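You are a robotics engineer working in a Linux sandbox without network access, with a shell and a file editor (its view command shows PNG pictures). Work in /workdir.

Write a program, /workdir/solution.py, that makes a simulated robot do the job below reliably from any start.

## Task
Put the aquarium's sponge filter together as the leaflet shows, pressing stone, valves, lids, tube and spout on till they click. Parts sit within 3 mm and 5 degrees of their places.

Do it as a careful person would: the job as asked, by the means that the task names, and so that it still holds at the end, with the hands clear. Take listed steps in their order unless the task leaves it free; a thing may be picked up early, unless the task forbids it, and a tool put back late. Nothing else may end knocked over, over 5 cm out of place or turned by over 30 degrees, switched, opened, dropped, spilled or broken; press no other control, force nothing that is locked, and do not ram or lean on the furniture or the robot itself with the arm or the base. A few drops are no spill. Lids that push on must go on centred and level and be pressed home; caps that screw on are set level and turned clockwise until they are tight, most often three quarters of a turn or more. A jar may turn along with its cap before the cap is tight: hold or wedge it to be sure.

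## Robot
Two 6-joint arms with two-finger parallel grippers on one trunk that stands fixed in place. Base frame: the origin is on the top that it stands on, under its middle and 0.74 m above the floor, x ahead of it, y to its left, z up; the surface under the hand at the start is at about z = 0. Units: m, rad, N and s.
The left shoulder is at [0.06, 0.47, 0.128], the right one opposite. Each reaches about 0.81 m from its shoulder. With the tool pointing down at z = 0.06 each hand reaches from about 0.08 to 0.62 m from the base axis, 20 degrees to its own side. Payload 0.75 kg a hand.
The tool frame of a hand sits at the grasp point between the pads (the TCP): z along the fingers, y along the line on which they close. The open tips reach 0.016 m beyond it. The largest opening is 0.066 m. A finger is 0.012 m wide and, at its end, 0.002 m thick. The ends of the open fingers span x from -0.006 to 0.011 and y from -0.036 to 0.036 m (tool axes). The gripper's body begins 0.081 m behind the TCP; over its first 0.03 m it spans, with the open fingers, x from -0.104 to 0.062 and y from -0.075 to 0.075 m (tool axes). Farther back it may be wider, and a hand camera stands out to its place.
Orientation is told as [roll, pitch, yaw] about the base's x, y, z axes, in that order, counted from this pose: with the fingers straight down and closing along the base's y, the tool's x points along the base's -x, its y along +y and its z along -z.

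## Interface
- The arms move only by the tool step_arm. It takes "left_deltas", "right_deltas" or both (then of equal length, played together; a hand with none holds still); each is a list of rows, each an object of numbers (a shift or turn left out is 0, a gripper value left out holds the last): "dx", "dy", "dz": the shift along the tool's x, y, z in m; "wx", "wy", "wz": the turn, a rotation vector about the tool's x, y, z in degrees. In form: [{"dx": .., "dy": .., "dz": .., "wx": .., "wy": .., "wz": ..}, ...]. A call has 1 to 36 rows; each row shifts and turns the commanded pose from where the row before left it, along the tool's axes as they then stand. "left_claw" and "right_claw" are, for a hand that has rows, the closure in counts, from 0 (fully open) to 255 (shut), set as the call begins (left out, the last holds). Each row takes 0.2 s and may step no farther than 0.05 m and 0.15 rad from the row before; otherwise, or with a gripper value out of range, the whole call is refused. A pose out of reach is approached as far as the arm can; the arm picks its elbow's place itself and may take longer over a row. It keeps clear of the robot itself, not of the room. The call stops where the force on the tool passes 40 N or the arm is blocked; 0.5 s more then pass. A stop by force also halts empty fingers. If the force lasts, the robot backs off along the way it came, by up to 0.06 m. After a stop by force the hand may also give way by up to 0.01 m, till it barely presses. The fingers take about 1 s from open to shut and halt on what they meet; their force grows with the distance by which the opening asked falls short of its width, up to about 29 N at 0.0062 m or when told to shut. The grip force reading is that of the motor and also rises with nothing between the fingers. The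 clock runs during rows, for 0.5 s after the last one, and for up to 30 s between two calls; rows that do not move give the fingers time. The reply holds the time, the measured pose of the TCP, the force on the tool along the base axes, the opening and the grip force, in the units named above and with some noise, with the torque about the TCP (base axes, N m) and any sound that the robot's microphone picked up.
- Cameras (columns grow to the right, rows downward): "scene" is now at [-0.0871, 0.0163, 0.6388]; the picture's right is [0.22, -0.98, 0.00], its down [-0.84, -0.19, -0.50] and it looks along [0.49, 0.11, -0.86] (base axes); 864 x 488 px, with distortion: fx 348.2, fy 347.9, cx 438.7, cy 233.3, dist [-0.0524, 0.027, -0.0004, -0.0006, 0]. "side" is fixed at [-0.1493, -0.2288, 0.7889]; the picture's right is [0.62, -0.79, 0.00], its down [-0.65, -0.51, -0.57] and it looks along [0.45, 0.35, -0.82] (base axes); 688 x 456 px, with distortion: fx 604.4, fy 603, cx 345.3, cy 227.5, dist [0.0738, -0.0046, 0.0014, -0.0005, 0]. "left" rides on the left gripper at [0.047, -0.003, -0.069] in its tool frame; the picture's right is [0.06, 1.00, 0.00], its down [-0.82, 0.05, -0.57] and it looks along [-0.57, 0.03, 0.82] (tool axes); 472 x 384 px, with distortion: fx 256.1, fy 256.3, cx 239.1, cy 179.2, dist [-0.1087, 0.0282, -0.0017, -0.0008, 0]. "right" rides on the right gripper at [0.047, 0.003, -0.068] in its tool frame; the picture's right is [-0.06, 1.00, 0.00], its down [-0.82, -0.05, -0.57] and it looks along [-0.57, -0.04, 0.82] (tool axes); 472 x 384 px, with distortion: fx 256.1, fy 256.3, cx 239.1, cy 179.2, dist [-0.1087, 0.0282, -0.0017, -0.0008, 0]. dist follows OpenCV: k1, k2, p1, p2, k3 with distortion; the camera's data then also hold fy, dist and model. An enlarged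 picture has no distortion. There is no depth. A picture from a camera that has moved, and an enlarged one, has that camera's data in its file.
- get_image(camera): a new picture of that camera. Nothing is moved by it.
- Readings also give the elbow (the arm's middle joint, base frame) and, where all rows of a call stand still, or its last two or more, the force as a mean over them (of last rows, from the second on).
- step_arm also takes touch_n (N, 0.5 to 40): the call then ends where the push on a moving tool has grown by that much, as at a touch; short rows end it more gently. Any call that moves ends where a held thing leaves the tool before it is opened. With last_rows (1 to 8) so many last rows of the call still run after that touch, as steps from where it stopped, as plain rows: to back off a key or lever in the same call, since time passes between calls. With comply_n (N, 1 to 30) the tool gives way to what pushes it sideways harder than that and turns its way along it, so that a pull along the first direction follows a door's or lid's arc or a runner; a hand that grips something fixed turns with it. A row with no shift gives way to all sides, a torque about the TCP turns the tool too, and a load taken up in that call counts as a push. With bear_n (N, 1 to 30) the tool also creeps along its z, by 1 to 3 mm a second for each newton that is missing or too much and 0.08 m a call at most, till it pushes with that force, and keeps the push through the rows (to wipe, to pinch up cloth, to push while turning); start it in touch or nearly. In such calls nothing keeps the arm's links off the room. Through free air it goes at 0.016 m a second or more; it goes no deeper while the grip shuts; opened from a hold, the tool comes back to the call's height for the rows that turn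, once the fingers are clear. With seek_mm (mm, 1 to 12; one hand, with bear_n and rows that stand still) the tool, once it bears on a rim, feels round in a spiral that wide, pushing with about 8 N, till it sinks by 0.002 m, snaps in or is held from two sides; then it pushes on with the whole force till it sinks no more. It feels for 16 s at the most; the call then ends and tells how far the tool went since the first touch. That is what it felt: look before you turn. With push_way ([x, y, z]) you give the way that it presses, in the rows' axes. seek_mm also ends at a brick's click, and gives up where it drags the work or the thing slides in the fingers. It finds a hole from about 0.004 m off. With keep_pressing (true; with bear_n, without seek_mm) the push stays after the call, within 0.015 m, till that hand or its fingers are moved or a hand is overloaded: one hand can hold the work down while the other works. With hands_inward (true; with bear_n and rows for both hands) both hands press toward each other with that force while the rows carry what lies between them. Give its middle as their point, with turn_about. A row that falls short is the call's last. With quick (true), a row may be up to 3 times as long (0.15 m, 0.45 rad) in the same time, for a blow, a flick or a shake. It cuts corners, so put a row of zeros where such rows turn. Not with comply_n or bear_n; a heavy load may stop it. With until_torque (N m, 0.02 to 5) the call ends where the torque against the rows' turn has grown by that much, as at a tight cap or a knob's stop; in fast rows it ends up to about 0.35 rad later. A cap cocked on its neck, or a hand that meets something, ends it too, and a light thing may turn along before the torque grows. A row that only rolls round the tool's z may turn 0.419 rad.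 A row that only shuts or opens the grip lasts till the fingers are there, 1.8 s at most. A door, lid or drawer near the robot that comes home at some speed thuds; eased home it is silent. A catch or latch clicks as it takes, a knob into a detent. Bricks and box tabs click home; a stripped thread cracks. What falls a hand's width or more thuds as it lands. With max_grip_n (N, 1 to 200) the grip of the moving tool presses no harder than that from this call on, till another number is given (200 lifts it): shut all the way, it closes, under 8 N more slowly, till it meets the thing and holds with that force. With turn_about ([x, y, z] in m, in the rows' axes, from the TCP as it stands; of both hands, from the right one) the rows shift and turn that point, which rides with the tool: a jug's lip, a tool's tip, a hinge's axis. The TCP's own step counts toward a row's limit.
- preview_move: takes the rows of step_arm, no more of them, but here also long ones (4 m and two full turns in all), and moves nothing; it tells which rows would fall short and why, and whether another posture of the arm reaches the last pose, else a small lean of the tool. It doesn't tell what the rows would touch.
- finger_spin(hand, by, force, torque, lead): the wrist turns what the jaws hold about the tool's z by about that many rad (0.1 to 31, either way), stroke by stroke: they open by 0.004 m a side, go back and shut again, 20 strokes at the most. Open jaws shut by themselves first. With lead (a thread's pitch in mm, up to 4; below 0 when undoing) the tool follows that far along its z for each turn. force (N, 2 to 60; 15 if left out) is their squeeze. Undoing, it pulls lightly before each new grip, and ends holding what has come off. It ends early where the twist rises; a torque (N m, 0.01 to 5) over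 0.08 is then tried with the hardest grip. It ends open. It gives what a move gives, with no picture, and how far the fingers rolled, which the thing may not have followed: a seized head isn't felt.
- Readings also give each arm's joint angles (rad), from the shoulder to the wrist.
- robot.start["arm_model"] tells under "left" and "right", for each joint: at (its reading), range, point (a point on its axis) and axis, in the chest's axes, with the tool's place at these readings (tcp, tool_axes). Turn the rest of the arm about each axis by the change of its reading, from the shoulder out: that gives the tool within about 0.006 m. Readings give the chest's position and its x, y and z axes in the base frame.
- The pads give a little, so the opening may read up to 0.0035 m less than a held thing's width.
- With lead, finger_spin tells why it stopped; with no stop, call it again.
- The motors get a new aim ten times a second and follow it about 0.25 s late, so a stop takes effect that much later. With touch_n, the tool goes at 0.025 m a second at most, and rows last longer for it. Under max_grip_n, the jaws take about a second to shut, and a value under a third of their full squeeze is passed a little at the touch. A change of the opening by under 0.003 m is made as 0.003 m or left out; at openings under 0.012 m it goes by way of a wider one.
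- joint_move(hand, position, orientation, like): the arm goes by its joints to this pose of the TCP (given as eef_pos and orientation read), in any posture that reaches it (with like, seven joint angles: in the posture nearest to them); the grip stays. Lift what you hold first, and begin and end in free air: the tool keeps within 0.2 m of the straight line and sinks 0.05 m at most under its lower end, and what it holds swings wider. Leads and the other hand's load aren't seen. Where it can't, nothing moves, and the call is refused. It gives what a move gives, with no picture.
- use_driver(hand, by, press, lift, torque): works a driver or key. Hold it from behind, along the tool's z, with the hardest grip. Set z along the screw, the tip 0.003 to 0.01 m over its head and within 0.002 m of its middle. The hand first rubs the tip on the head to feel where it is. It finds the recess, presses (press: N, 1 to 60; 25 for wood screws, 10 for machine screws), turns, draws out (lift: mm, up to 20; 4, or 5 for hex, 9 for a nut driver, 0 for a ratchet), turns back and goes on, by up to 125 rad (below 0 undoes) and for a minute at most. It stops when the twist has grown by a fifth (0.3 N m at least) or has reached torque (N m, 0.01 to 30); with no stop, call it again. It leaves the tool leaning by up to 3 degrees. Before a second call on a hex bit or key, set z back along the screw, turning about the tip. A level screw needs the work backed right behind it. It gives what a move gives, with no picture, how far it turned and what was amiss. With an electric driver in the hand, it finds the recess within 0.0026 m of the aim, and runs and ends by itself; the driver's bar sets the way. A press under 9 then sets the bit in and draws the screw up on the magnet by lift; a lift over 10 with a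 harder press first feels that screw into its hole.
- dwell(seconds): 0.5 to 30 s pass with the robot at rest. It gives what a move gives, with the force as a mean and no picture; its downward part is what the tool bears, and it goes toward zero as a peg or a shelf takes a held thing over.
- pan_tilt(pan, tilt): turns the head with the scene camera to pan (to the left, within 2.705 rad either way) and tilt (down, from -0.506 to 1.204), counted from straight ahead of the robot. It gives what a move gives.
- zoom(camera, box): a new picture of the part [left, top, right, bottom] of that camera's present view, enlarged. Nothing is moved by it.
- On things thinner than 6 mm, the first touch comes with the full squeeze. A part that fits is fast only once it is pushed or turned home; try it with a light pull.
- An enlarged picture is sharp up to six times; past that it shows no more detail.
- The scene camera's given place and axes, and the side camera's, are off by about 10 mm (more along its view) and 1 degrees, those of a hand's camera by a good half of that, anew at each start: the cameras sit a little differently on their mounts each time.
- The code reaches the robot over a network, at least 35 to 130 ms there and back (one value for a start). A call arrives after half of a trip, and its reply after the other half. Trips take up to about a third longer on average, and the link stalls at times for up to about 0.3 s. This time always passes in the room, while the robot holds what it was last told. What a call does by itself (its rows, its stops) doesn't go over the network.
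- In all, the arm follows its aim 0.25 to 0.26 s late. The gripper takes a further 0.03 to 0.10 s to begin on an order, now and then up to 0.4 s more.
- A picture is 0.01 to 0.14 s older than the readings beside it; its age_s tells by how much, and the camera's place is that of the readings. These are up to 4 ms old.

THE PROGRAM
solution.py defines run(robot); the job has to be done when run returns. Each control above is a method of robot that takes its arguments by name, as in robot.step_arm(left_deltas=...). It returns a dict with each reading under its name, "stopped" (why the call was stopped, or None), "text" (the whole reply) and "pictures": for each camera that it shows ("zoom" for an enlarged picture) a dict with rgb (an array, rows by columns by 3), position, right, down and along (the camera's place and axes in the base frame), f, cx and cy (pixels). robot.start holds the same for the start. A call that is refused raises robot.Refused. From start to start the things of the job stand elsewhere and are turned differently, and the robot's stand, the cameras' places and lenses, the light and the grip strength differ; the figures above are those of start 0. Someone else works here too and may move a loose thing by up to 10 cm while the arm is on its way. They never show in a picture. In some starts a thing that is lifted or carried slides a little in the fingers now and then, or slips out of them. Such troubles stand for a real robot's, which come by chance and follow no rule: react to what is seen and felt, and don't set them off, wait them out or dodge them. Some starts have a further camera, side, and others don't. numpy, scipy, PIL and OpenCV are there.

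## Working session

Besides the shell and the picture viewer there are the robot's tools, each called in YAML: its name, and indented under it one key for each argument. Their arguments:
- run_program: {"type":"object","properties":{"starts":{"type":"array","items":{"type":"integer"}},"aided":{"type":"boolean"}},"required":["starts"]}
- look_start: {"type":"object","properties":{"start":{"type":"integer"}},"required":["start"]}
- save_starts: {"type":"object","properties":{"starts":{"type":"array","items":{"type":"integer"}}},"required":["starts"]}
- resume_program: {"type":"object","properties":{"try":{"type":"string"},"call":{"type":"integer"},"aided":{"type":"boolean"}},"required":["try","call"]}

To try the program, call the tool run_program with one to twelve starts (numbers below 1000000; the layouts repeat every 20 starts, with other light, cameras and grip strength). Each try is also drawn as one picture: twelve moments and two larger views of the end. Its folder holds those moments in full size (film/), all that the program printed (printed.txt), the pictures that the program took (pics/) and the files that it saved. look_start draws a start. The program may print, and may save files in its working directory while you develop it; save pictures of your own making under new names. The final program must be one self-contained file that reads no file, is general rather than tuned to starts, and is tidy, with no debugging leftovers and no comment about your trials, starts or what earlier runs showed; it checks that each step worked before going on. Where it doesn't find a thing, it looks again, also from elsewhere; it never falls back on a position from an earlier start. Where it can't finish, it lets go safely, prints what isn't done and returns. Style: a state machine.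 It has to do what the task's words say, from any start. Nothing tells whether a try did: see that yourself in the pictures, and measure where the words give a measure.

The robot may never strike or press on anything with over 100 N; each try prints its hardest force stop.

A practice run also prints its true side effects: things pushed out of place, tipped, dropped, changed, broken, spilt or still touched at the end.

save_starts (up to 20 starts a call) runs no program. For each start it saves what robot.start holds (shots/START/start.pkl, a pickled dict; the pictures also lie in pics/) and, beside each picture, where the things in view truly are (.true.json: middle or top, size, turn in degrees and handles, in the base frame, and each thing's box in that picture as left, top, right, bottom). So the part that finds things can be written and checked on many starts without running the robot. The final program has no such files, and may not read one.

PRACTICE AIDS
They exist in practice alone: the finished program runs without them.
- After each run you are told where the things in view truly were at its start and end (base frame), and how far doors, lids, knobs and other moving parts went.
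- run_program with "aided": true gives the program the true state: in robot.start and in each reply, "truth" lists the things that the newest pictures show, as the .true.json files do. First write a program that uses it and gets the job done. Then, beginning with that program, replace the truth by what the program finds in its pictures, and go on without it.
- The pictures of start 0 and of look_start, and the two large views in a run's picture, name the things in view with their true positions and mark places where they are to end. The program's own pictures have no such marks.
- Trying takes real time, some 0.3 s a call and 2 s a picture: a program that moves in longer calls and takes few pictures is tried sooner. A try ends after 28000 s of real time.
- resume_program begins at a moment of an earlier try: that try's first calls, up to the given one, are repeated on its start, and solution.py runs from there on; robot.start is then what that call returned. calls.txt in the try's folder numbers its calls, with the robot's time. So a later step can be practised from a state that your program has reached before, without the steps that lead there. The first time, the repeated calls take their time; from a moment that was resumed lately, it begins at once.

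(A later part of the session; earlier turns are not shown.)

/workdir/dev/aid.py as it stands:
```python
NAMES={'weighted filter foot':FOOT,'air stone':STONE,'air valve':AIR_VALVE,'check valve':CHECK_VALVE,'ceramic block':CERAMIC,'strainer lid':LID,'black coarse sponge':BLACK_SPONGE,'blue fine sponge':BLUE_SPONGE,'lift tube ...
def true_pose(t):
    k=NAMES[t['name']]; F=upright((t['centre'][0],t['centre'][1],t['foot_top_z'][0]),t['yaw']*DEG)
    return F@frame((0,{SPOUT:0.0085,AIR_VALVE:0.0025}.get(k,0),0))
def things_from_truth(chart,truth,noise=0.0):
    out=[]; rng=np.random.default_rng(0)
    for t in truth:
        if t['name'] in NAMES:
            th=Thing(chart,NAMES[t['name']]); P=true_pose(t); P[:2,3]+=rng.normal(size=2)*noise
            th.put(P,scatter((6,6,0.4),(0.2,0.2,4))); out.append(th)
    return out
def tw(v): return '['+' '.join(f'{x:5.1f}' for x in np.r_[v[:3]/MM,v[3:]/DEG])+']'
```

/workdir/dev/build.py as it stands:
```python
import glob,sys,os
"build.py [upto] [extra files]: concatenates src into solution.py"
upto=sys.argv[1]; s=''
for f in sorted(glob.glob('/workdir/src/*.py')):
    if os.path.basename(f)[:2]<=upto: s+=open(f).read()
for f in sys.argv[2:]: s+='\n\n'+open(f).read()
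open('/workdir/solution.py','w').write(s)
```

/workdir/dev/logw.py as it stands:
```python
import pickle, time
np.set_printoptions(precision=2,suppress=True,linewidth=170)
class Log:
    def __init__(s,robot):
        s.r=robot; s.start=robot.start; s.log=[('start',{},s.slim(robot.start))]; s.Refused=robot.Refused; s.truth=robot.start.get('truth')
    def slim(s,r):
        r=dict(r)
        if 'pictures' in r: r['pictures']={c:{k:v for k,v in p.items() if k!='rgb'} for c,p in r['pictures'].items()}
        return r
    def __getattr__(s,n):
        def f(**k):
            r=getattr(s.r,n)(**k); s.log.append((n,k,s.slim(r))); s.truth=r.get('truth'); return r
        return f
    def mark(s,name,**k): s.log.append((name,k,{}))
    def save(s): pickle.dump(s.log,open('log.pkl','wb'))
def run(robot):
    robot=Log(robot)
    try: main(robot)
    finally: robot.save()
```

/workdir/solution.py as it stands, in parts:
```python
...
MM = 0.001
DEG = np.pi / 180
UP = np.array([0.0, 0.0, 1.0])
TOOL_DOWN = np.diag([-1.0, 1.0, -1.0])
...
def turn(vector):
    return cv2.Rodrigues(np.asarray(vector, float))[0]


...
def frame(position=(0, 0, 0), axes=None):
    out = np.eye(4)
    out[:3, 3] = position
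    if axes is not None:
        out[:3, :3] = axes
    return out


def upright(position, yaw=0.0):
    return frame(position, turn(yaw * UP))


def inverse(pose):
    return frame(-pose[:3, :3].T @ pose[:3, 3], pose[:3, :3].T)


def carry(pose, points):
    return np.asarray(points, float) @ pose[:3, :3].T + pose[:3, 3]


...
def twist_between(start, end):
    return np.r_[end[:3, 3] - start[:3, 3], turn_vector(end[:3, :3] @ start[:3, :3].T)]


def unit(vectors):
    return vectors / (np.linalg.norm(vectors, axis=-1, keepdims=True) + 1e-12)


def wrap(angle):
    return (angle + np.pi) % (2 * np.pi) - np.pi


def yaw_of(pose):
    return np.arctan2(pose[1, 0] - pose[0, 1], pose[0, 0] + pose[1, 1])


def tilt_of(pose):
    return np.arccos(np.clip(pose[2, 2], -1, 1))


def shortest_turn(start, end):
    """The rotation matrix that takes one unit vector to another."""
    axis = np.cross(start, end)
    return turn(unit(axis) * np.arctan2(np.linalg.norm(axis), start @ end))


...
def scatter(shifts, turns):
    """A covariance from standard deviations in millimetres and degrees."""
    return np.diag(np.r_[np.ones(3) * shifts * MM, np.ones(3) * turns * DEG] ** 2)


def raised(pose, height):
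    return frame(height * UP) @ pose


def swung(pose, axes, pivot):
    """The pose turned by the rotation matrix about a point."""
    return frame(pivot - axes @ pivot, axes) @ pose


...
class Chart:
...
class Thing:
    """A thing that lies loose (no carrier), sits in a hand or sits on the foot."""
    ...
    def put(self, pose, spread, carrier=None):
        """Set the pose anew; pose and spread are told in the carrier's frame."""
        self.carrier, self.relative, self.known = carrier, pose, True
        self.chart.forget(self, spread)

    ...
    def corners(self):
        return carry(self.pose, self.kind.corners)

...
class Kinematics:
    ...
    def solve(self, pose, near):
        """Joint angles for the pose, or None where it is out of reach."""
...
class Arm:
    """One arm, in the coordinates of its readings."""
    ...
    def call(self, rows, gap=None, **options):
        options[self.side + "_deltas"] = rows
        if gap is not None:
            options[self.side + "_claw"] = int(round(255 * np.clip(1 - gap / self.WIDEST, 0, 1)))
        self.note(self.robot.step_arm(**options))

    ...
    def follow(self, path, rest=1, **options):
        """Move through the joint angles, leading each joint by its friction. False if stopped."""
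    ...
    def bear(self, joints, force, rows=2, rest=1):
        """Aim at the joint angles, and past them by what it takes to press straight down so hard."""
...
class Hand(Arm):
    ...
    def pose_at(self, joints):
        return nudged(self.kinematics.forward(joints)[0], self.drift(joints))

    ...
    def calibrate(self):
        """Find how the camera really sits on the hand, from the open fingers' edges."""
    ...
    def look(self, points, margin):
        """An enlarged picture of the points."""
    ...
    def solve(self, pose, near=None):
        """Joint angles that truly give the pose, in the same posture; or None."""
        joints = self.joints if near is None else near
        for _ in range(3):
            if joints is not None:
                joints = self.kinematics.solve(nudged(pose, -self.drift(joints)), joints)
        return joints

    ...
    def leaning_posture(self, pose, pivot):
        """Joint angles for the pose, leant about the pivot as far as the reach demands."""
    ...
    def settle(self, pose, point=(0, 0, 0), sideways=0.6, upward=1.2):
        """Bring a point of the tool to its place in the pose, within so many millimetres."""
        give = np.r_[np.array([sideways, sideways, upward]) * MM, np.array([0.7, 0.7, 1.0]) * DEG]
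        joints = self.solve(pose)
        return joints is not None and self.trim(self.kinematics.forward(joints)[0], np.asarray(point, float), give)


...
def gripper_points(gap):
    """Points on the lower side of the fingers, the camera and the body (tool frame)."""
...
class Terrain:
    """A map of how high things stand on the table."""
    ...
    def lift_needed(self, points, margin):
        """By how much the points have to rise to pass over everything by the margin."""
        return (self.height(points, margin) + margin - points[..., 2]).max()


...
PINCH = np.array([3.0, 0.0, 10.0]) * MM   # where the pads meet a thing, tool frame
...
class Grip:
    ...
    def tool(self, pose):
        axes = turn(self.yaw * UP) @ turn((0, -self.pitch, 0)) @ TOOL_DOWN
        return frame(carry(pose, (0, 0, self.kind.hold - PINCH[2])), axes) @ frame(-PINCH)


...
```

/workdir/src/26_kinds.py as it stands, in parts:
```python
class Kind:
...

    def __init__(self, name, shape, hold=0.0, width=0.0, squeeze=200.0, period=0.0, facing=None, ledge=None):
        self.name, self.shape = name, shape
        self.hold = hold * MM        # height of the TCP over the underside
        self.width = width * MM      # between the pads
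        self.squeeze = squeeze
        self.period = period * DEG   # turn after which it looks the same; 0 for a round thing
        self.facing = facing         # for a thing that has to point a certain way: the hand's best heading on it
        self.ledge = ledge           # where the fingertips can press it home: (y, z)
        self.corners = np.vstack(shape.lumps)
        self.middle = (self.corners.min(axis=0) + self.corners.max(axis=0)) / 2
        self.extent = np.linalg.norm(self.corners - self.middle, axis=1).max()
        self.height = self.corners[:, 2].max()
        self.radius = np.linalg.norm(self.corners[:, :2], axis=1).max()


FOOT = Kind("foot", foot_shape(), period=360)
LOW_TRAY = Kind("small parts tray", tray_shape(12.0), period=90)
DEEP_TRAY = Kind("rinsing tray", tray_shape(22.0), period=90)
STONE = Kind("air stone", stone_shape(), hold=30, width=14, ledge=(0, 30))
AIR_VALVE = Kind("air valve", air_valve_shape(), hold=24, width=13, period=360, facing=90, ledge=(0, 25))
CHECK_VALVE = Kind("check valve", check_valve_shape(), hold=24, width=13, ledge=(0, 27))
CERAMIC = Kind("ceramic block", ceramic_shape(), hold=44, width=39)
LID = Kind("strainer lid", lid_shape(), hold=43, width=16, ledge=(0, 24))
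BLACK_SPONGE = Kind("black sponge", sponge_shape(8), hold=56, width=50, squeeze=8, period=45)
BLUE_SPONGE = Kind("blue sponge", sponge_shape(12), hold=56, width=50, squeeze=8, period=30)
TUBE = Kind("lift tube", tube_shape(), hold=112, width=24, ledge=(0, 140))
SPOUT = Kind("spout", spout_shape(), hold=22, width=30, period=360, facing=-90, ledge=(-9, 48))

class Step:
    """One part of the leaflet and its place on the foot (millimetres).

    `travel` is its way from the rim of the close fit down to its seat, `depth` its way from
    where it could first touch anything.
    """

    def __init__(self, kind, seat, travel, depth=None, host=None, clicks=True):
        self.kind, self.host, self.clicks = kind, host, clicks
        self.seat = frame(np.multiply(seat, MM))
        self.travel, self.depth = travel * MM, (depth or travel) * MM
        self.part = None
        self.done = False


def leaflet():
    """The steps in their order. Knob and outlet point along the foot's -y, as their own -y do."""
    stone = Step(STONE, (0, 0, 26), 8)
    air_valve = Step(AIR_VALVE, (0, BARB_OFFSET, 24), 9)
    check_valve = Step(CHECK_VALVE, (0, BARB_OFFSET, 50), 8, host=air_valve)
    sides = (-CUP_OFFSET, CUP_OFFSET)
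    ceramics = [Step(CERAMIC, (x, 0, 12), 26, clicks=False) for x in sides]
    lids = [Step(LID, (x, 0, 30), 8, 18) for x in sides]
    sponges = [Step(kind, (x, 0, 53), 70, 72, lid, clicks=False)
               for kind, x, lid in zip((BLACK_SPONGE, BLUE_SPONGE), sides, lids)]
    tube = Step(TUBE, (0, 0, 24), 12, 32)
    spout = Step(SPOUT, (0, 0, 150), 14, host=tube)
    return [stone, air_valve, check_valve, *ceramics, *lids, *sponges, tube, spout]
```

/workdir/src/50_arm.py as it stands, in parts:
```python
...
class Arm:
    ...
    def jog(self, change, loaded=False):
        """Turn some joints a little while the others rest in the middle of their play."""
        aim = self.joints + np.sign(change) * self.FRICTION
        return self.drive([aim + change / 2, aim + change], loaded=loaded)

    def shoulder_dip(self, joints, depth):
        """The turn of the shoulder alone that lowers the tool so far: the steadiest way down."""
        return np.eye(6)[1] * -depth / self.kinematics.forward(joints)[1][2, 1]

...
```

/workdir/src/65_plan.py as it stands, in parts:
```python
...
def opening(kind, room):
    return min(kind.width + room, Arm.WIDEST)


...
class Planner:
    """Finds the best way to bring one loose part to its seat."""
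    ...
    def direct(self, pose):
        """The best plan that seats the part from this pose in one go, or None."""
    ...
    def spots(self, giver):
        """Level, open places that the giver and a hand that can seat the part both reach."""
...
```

```bash
cd /workdir; python3 - <<'E'
import re
p='src/26_kinds.py'; s=open(p).read()
s=s.replace("self.ledge = ledge           # where the fingertips can press it home: (y, z)","self.ledge = ledge * MM      # height of a face on which the fingertips can press it home")
s=s.replace("facing=None, ledge=None)","facing=None, ledge=0.0)")
s=s.replace("ledge=(0, 30)","ledge=30").replace("ledge=(0, 25)","ledge=25").replace("ledge=(0, 27)","ledge=27").replace("ledge=(0, 24)","ledge=24").replace("ledge=(0, 140)","ledge=140").replace("ledge=(-9, 48)","ledge=18")
s=s.replace('''        self.part = None
        self.done = False
''','''        self.part = None
        self.done = False

    def place(self, foot):
        """Where the part is to end: on the part that bears it, if there is one."""
        pose = foot.pose @ self.seat
        if self.host:
            pose[:3, 3] = carry(self.host.part.pose, self.seat[:3, 3] - self.host.seat[:3, 3])
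        return pose
''')
open(p,'w').write(s)
E
cat > src/70_worker.py <<'E'


# ---------------------------------------------------------------------------
# What one hand does: fetch, carry, set down, thread on and press home
# ---------------------------------------------------------------------------

class Setback(Exception):
    """A move did not go as planned."""


class Search:
    """Where a hole may lie, given the taps that missed it."""

    PITCH = 0.2 * MM

    def __init__(self, play):
        line = np.arange(-25, 26) * self.PITCH
        self.spots, self.play = np.stack(np.meshgrid(line, line), axis=-1), play
        self.odds = (1 + (self.spots ** 2).sum(axis=-1) / (1.5 * MM) ** 2) ** -3.0

    def missed(self, spot):
        self.odds *= 1 - 0.85 * np.exp(-(np.linalg.norm(self.spots - spot, axis=-1) / self.play) ** 3)

    def best(self):
        chance = cv2.GaussianBlur(self.odds, (0, 0), 0.7 * self.play / self.PITCH)
        return self.spots[np.unravel_index(chance.argmax(), chance.shape)]


class Worker(Hand):
    SLIP = scatter((3, 0.5, 4), (2, 6, 10))     # how a thing may shift in the fingers (tool frame)
    NUDGE = scatter((4, 4, 0.3), (0.2, 0.2, 4))  # and how on the table
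    TIP = np.array([4.0, 0.0, 16.0]) * MM
    FORCES = (4, 8, 12, 16, 20, 24, 28, 32)

    def __init__(self, robot, side, chart):
        super().__init__(robot, side, chart)
        self.load = None
        self.heading = 0.0
        self.parked = False

    # -- moving and looking

    def go(self, path, rest=1):
        if not self.follow(path, rest):
            raise Setback(f"the {self.side} arm was stopped: {self.stopped}")

    def shift(self, pose, stride=0.01):
        joints = self.solve(pose)
        if joints is None:
            raise Setback(f"a pose is out of the {self.side} arm's reach")
        self.go(self.line(self.joints, joints, stride))

    def travel(self, goal):
        """Go up, over and down to the pose, clear of everything in the chart."""
        terrain = Terrain([thing for thing in self.chart.things if thing.known and thing is not self.load])
        points, start = gripper_points(round(self.gap, 3)), self.pose
        if self.load:
            points = np.vstack([points, carry(self.load.relative, self.load.kind.corners)])
        end = self.leaning_posture(goal, goal[:3, 3])
        for height in np.arange(max(start[2, 3], goal[2, 3]), 0.45, 0.01):
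            ends = [raised(pose, height - pose[2, 3]) for pose in (start, goal)]
            up, over = (self.leaning_posture(pose, pose[:3, 3]) for pose in ends)
            if up is None or over is None or end is None:
                break
            crossing = [up] + self.line(up, over, 0.03)
            if max(terrain.lift_needed(carry(self.pose_at(joints), points), 0.02) for joints in crossing) <= 0:
                self.parked = False
                return self.go(self.line(self.joints, up, 0.02) + crossing[1:] + self.line(over, end, 0.02), 2)
        raise Setback(f"the {self.side} arm finds no free way")

    def park(self):
        if not self.parked:
            place, yaw = ((0.26, 0.66, 0.28), 35 * DEG) if self.side == "left" else ((0.33, -0.52, 0.28), 0.0)
            self.travel(upright(place, yaw) @ frame(axes=TOOL_DOWN))
            self.parked = True

    def sight(self, thing, margin=6 * MM, slack=None):
        return self.chart.observe(thing, [self.look(thing.corners, margin)], slack)

    def spread(self, gap):
        self.call([{}] * 3, gap=gap)

    def check_load(self):
        """Make sure that the thing is still in the fingers, and see how it sits there."""
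        kind = self.load.kind
        if self.gap < kind.width - 8 * MM:
            raise Setback(f"the {kind.name} is no longer in the fingers")
        return self.sight(self.load, 10 * MM, self.SLIP)

    # -- taking and leaving

    def pick(self, part, grip):
        kind = part.kind
        above = kind.height - kind.hold + self.TIP[2] + 6 * MM
        self.spread(opening(kind, 22 * MM))
        self.travel(raised(grip.tool(part.pose), above + 24 * MM))
        self.find(part, 25 * MM)
        self.shift(raised(grip.tool(part.pose), above), 0.02)
        self.find(part)
        self.settle(raised(grip.tool(part.pose), above), sideways=1.5, upward=4)
        self.shift(grip.tool(part.pose), 0.012)
        self.find(part)
        self.settle(grip.tool(part.pose), PINCH, sideways=1.0, upward=0.8)
        self.call([{}] * 5, gap=0.0, max_grip_n=kind.squeeze)
        if not -6 * MM < self.gap - kind.width < 3 * MM:
            raise Setback(f"the fingers missed the {kind.name}")
        held = inverse(self.pose) @ part.pose
        held = swung(held, shortest_turn(held[:3, 2], unit(held[:3, 2] * (1, 0, 1))), PINCH)
        held[1, 3] -= carry(held, (0, 0, kind.hold - PINCH[2]))[1]
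        part.put(held, scatter((1.0, 0.3, 1.0), (0.7, 1.0, 2)), self)
        self.load = part
        self.shift(raised(self.pose, 20 * MM), 0.007)
        self.check_load()

    def find(self, thing, margin=8 * MM):
        if not self.sight(thing, margin, self.NUDGE):
            raise Setback(f"the {thing.kind.name} is not where it was")

    def holding(self, place, height=0.0, offset=(0, 0)):
        """The tool's pose that holds the load so high over a place."""
        back = inverse(self.load.relative)
        if self.load.kind.facing is None:
            yaw = wrap(self.heading - yaw_of(place @ back @ frame(axes=TOOL_DOWN)))
            return place @ upright((*offset, height), yaw) @ back
        return place @ frame((*offset, height)) @ back

    def sink(self, place, point, lowest):
        """Lower a point of the tool straight down till it rests, or is as low as `lowest`."""
        stalls = 0
        while stalls < 2 and not self.stopped:
            before = carry(self.pose, point)[2]
            if before < lowest:
                break
            stride = np.clip((before - lowest - 12 * MM) / 2, 3 * MM, 8 * MM)
            self.bear(self.level_with(place, point, stride), 0.5)
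            stalls = stalls + 1 if before - carry(self.pose, point)[2] < 0.25 * stride else 0

    def level_with(self, pose, point, lower=0.0):
        """Joint angles for the pose, moved up or down to the point's present height, or lower."""
        joints = self.solve(raised(pose, carry(self.pose, point)[2] - carry(pose, point)[2] - lower))
        if joints is None:
            raise Setback(f"a pose is out of the {self.side} arm's reach")
        return joints

    def let_go(self, carrier=None):
        """Stop pushing, open the fingers and rise clear of the thing."""
        part, kind = self.load, self.load.kind
        self.bear(self.joints, 0, rows=3)
        pose = part.pose
        self.spread(opening(kind, 10 * MM))
        self.load = None
        if carrier:
            part.put(inverse(carrier.pose) @ pose, scatter(1.5, 1.5), carrier)
        else:
            part.put(upright(pose[:3, 3], yaw_of(pose)), scatter((4, 4, 2), (0.2, 0.2, 4)))
        self.shift(raised(self.pose, part.corners[:, 2].max() + 8 * MM - carry(self.pose, self.TIP)[2]))

    def set_down(self, spot, grip):
        part, self.heading = self.load, grip.yaw
        self.travel(self.holding(spot, 20 * MM))
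        self.check_load()
        self.settle(self.holding(spot, 10 * MM), part.relative[:3, 3], 2.0, 3.0)
        self.sink(self.holding(spot), part.relative[:3, 3], spot[2, 3] - 15 * MM)
        self.let_go()
        pose = part.pose
        part.put(upright((*pose[:2, 3], spot[2, 3]), yaw_of(pose)), scatter((4, 4, 0.4), (0.2, 0.2, 4)))
        self.find(part, 15 * MM)

    # -- fitting

    def regard(self, step, foot, margin=5 * MM):
        """Look at the seat and at the load."""
        seen = self.sight(foot, margin, self.NUDGE)
        if step.host:
            seen = self.sight(step.host.part, margin + 5 * MM) or seen
        if not seen:
            raise Setback("the foot is not where it was")
        self.check_load()

    def offset(self, step, foot):
        """Where the load's underside is, from its seat."""
        return carry(inverse(step.place(foot)), self.load.pose[:3, 3])

    def approach(self, step, foot, grip):
        self.heading = grip.yaw
        self.travel(self.holding(step.place(foot), step.depth + 20 * MM))
        self.regard(step, foot, 12 * MM)
        self.shift(self.holding(step.place(foot), step.depth + 6 * MM))
        self.regard(step, foot)
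        if step.depth > step.travel + 3 * MM:
            self.settle(self.holding(step.place(foot), step.depth + 4 * MM), self.load.relative[:3, 3], 0.8, 2.0)
            self.shift(self.holding(step.place(foot), step.travel + 5 * MM), 0.004)
            self.regard(step, foot)

    def thread(self, step, foot):
        """Tap the load down about its seat till it goes in."""
        search, rim, short = Search(step.play), step.travel, 3.5 * MM
        for _ in range(30):
            goal = self.holding(step.place(foot), rim, search.best())
            self.settle(goal, self.load.relative[:3, 3], 0.6 * step.play / MM, 0.9, short)
            if self.tap(step, foot, short + 2 * MM):
                return
            self.regard(step, foot)
            spot = self.offset(step, foot)
            search.missed(spot[:2])
            rim, short = spot[2], 2 * MM
            self.jog(self.shoulder_dip(self.joints, -2.5 * MM))
        raise Setback(f"the {step.kind.name} does not go onto its seat")

    def tap(self, step, foot, dip):
        """Dip the load till it rests on the rim (False) or is well past it (True)."""
        height = self.offset(step, foot)[2]
        while height > step.travel - 4 * MM:
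            if not self.jog(self.shoulder_dip(self.joints, dip), loaded=True):
                raise Setback(f"the {self.side} arm was stopped: {self.stopped}")
            before, height = height, self.offset(step, foot)[2]
            if before - height < 0.4 * dip:
                return False
            dip = 2.5 * MM
        return True

    def press(self, pose, point, lowest, forces):
        """Press ever harder, till it clicks or the point gives way to below `lowest`."""
        clicks = self.clicks
        self.sink(pose, point, lowest)
        for force in forces:
            if self.clicks > clicks or self.stopped or carry(self.pose, point)[2] < lowest:
                break
            self.bear(self.level_with(pose, point), force)

    def press_load(self, step, foot):
        place = step.place(foot)
        pose = self.holding(place, 0.0, self.offset(step, foot)[:2])
        self.press(pose, self.load.relative[:3, 3], place[2, 3] - 7 * MM, self.FORCES if step.clicks else (3, 6))

    def press_ledge(self, part):
        """Press a part that sits on its seat home with the fingertips."""
        kind = part.kind
        axes = turn(self.heading * UP) @ TOOL_DOWN
        pose = frame(carry(part.pose, (0, 0, kind.ledge)), axes) @ frame(-self.TIP)
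        self.settle(raised(pose, kind.height - kind.ledge + 8 * MM), self.TIP, 1.0, 2.0)
        self.shift(raised(pose, 4 * MM))
        self.settle(raised(pose, 4 * MM), self.TIP, 0.7, 1.0)
        self.call([{}] * 5, gap=0.0, max_grip_n=3)
        self.press(pose, self.TIP, carry(pose, self.TIP)[2] - 22 * MM, self.FORCES)
        self.bear(self.joints, 0, rows=3)
        if kind.ledge < kind.height - 3 * MM:
            self.spread(self.gap + 10 * MM)
        self.shift(raised(pose, kind.height - kind.ledge + 8 * MM))
        self.spread(opening(kind, 10 * MM))
E
cat > src/90_job.py <<'E'


# ---------------------------------------------------------------------------
# The job, as a state machine: each state returns the next
# ---------------------------------------------------------------------------

class Job:
    SETBACKS = 12

    def __init__(self, robot):
        self.chart = Chart()
        self.hands = [Worker(robot, side, self.chart) for side in ("left", "right")]
        self.steps = leaflet()
        self.foot = Thing(self.chart, FOOT)
        self.trays = [Thing(self.chart, kind) for kind in (LOW_TRAY, DEEP_TRAY)]
        self.parts = [Thing(self.chart, step.kind) for step in self.steps]
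        self.plan = self.hand = None
        self.clicks = self.setbacks = self.pushes = 0

    @property
    def step(self):
        return next((step for step in self.steps if not step.done), None)

    def run(self):
        state = self.prepare
        while state:
            try:
                state = state()
            except Setback as setback:
                print("Setback:", setback)
                self.setbacks += 1
                state = self.recover if self.setbacks < self.SETBACKS else self.finish

    def prepare(self):
        for hand in self.hands:
            hand.calibrate()
        return self.survey

    def survey(self):
        return self.choose

    def choose(self):
        step = self.step
        if step is None:
            return self.finish
        things = [thing for thing in self.chart.things if thing.known]
        planners = [Planner(self.hands, things, part, step, step.place(self.foot))
                    for part in things if part.kind is step.kind and not part.carrier]
        plans = [planner.direct(planner.part.pose) for planner in planners]
        if not any(plans):
            plans = [planner.relay() for planner in planners]
        if not any(plans):
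            raise Setback(f"no way is seen to bring the {step.kind.name}")
        self.plan = max(filter(None, plans), key=lambda plan: plan.score)
        self.hand = self.plan.take.hand
        return self.fetch

    def fetch(self):
        for hand in self.hands:
            if hand is not self.hand:
                hand.park()
        self.hand.pick(self.plan.part, self.plan.take)
        return self.thread if self.plan.spot is None else self.relay

    def relay(self):
        self.hand.set_down(self.plan.spot, self.plan.leave)
        return self.choose

    def thread(self):
        self.hand.approach(self.step, self.foot, self.plan.leave)
        self.clicks, self.pushes = self.hand.clicks, 0
        self.hand.thread(self.step, self.foot)
        return self.press

    def press(self):
        self.step.part = self.hand.load
        if self.hand.clicks == self.clicks:
            self.hand.press_load(self.step, self.foot)
        self.hand.let_go(self.foot)
        return self.check

    def check(self):
        step, hand = self.step, self.hand
        seat = step.seat @ upright((0, 0, 0), yaw_of(step.part.relative))
        step.part.put(seat, scatter((1, 1, 1.5), (1, 1, 3)), self.foot)
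        hand.sight(self.foot, 5 * MM, hand.NUDGE)
        seen = hand.sight(step.part, 12 * MM, scatter((1, 1, 6), 2))
        if step.clicks and hand.clicks == self.clicks and self.pushes < 2:
            return self.push
        if not seen and (not step.clicks or hand.clicks == self.clicks):
            raise Setback(f"the {step.kind.name} is not on its seat")
        seat = step.seat @ upright((0, 0, 0), yaw_of(step.part.relative))
        step.part.put(seat, scatter(0.5, (0.4, 0.4, 2)), self.foot)
        step.done = True
        return self.choose

    def push(self):
        self.pushes += 1
        self.hand.press_ledge(self.step.part)
        return self.check

    def recover(self):
        return self.finish

    def finish(self):
        for hand in self.hands:
            hand.park()
        for step in self.steps:
            if not step.done:
                print("Not done:", step.kind.name)


def run(robot):
    Job(robot).run()
E
python3 - <<'E'
p='/workdir/src/26_kinds.py'; s=open(p).read()
s=s.replace('''    def __init__(self, kind, seat, travel, depth=None, host=None, clicks=True):
        self.kind, self.host, self.clicks = kind, host, clicks
        self.seat = frame(np.multiply(seat, MM))
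        self.travel, self.depth = travel * MM, (depth or travel) * MM
''','''    def __init__(self, kind, seat, play, travel, depth=None, host=None, clicks=True):
        self.kind, self.host, self.clicks = kind, host, clicks
        self.seat = frame(np.multiply(seat, MM))
        self.play, self.travel, self.depth = play * MM, travel * MM, (depth or travel) * MM
''')
s=s.replace('''    `travel` is its way from the rim of the close fit down to its seat, `depth` its way from
    where it could first touch anything.''','''    `play` is how far off it may be and still go in, `travel` its way from the rim of the close
    fit down to its seat, `depth` its way from where it could first touch anything.''')
s=s.replace("(0, 0, 26), 8)","(0, 0, 26), 0.65, 8)").replace("BARB_OFFSET, 24), 9)","BARB_OFFSET, 24), 0.65, 9)").replace("BARB_OFFSET, 50), 8,","BARB_OFFSET, 50), 0.65, 8,")
s=s.replace("(x, 0, 12), 26,","(x, 0, 12), 1.2, 26,").replace("(x, 0, 30), 8, 18)","(x, 0, 30), 0.8, 8, 18)").replace("(x, 0, 53), 70, 72,","(x, 0, 53), 1.5, 65, 72,")
s=s.replace("(0, 0, 24), 12, 32)","(0, 0, 24), 0.9, 12, 32)").replace("(0, 0, 150), 14,","(0, 0, 150), 0.8, 14,")
open(p,'w').write(s)
E
cat > dev/trace.py <<'E'
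import sys, traceback
TR=[]
def tr(*a): TR.append(' '.join(str(x) for x in a))
def now(): 
    return next((r['t'] for n,k,r in reversed(ROBOT.log) if 't' in r),0)
def ncall(): return sum(1 for n,k,r in ROBOT.log[1:] if r)
def truth_of(kind,near):
    c=[t for t in (ROBOT.truth or []) if NAMES.get(t['name']) is kind]
    return min(c,key=lambda t:np.linalg.norm(np.array(t['centre'][:2])-near[:2])) if c else None
def tstr(kind,near):
    t=truth_of(kind,near); return t and f"T({t['centre'][0]*1e3:.0f},{t['centre'][1]*1e3:.0f},b{t['foot_top_z'][0]*1e3:.0f},tilt{t['tilt']},yaw{t['yaw']:.0f})"
_obs=Chart.observe
def observe(self,thing,pictures,slack=None):
    m=Chart.match; fits=[]
    def spy(s,t,p):
        prior=t.pose; f=m(s,t,p); fits.append((f,twist_between(prior,f.pose))); return f
    Chart.match=spy
    try: ok=_obs(self,thing,pictures,slack)
    finally: Chart.match=m
    n=sum(1 for e in ROBOT.log if e[0]=='obs')
    for f,d in fits: tr(f'     obs{n} {thing.kind.name:14s} n={f.count:3d} sup={f.support:.2f} sur={f.surprise:4.1f} d={tw(d)} ok={ok}')
    src=pictures[0].source
    ROBOT.mark('obs',kind=thing.kind.name,pose=fits[-1][0].pose,post=thing.pose,camera=pictures[0].pose,gap=getattr(src,'gap',None),mount=getattr(src,'mount',None),held=thing.carrier is src,ok=ok,support=fits[-1][0].support,state=STATE[0],step=JOB.steps.index(JOB.step) if JOB.step else -1,side=getattr(src,'side','scene'),others=[(t.kind.name,t.pose) for t in self.things if t.known and t is not thing])
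    return ok
Chart.observe=observe
STATE=['']
def wrap_state(name):
    f=getattr(Job,name)
    def g(self):
        STATE[0]=name; tr(f'== {name} {self.step.kind.name if self.step else ""} t={now():.0f} call={ncall()}'); r=f(self)
        if name=='choose' and self.plan and self.step:
            p=self.plan; tr(f'   plan {p.take.hand.side} take {p.take.yaw/DEG:.0f}/{p.take.pitch/DEG:.0f} ({p.take.score:.1f}) leave {p.leave.yaw/DEG:.0f} ({p.leave.score:.1f}) spot {None if p.spot is None else p.spot[:3,3]/MM}')
        return r
    setattr(Job,name,g)
def where(h,tag):
    st=JOB.step; s=''
    if h.load and st and JOB.plan.spot is None:
        r=inverse(st.place(JOB.foot))@h.load.pose; s=f"at {r[:3,3]/MM} tilt {tilt_of(r)/DEG:.1f} {tstr(h.load.kind,h.load.pose[:3,3])}"
    else: s=f'tip {carry(h.pose,h.TIP)/MM}'
    snd=[l for l in h.reply['text'].split('\n') if 'heard' in l]
    tr(f"   {tag} {s} F {h.force} gap {h.gap/MM:.1f} {snd or ''} {h.stopped or ''}")
def wrap_worker(name,show=lambda a,k:''):
    f=getattr(Worker,name)
    def g(self,*a,**k):
        c=ncall(); r=f(self,*a,**k); where(self,f'{name}{show(a,k)} -> {r} ({ncall()-c})'); return r
    setattr(Worker,name,g)
wrap_worker('settle'); wrap_worker('tap'); wrap_worker('bear',lambda a,k:f'({a[1]})'); wrap_worker('travel'); wrap_worker('spread'); wrap_worker('regard'); wrap_worker('pick')
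_note=Arm.note
def note(self,reply):
    _note(self,reply)
    snd=[l for l in reply['text'].split('\n') if 'heard' in l]
    if (snd or reply['stopped']) and 'ROBOT' in globals(): tr('   !!',self.side,snd,reply['stopped'])
Arm.note=note
_print=print
def print(*a): tr('PRINT',*a); _print(*a)
def survey_truth(self):
    "aided stand-in for the scene camera"
    truth=ROBOT.get_image(camera='scene')['truth']
    pool=[t for t in [self.foot]+self.trays+self.parts if not t.carrier]
    fixed=[t for t in self.parts if t.carrier]
    cands=[t for t in truth if t['name'] in NAMES]
    for th in fixed:
        c=[t for t in cands if NAMES[t['name']] is th.kind]
        if c: cands.remove(min(c,key=lambda t:np.linalg.norm(np.array(t['centre'])-th.middle)))
    for th in pool:
        c=[t for t in cands if NAMES[t['name']] is th.kind]
        if not c: tr('   missing',th.kind.name); continue
        t=min(c,key=lambda t:np.linalg.norm(np.array(t['centre'])-th.middle)); cands.remove(t)
        if t['tilt']>10: tr('   TILTED',t)
        th.put(true_pose(t),scatter((3,3,0.4),(0.2,0.2,3)))
    return self.choose
def main(robot):
    global ROBOT,JOB
    ROBOT=robot
    if AIDED: Job.survey=survey_truth
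    for n in STATES: wrap_state(n)
    JOB=Job(robot)
    try: JOB.run()
    except Exception: tr(traceback.format_exc()); _print(traceback.format_exc()[-600:])
    finally:
        open('trace.txt','w').write('\n'.join(TR)+'\n')
STATES='prepare survey choose fetch relay thread press check push recover finish'.split()
AIDED=True
E
python3 dev/build.py 99 dev/logw.py dev/aid.py dev/trace.py; python3 -c "import ast;ast.parse(open('solution.py').read())"
```

```text
(no output)
```

run_program:
  starts: [0]
  aided: true

```text
start 0: the program ran to its end; ended at 469 s after 404 calls; force stops 0; side effects: sf lid1 is still touched; picture: runs/012_start0/film.png
truly, at the start (base frame, m): weighted filter foot middle [0.22, 0.1, 0.019], turned -10.0 degrees; ceramic block middle [0.374, 0.174, 0.018], turned 22.0 degrees; black coarse sponge middle [0.362, 0.347, 0.037], turned -90.0 degrees; ceramic block middle [0.306, -0.028, 0.022], turned -86.0 degrees; blue fine sponge middle [0.366, -0.075, 0.037], turned -86.0 degrees; strainer lid middle [0.312, 0.413, 0.052], turned -90.0 degrees; strainer lid middle [0.32, -0.144, 0.052], turned -86.0 degrees; air stone middle [0.24, 0.417, 0.019], turned -90.0 degrees; lift tube middle [0.242, -0.05, 0.074], turned -86.0 degrees; outlet spout middle [0.239, -0.131, 0.028], turned -86.0 degrees; air valve middle [0.237, 0.355, 0.021], turned -90.0 degrees; check valve middle [0.24, 0.293, 0.023], turned -90.0 degrees; rinsing tray middle [0.305, -0.086, 0.011], turned -86.0 degrees; filter leaflet middle [0.635, 0.16, 0.133], turned -93.0 degrees; small parts tray middle [0.3, 0.355, 0.006], turned -90.0 degrees
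truly, at the end (base frame, m): weighted filter foot middle [0.219, 0.101, 0.019], turned -10.0 degrees; ceramic block middle [0.165, 0.11, 0.03], turned 22.0 degrees; black coarse sponge middle [0.362, 0.347, 0.037], turned -90.0 degrees; ceramic block middle [0.272, 0.091, 0.03], turned -12.0 degrees; blue fine sponge middle [0.366, -0.074, 0.037], turned -86.0 degrees; strainer lid middle [0.165, 0.111, 0.078], turned -149.0 degrees; strainer lid middle [0.322, -0.524, 0.282], turned -147.0 degrees; air stone middle [0.219, 0.101, 0.041], turned -106.0 degrees; lift tube middle [0.242, -0.05, 0.074], turned -86.0 degrees; outlet spout middle [0.239, -0.131, 0.028], turned -86.0 degrees; air valve middle [0.212, 0.066, 0.041], turned -10.0 degrees; check valve middle [0.213, 0.069, 0.069], turned -60.0 degrees; green soccer jersey middle [0.153, 0.826, 0.032], its own corners (two of the hem, then the upper outer ends) [[0.161, 0.808, 0.021], [0.167, 0.829, 0.001], [0.093, 0.845, 0.001], [0.257, 0.85, 0.007]], the middle of its top edge [0.156, 0.888, 0.001], 19% lying open; small parts tray middle [0.3, 0.355, 0.006], turned -90.0 degrees
Setback: the right arm finds no free way
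Not done: strainer lid
Not done: black sponge
Not done: blue sponge
Not done: lift tube
Not done: spout
```

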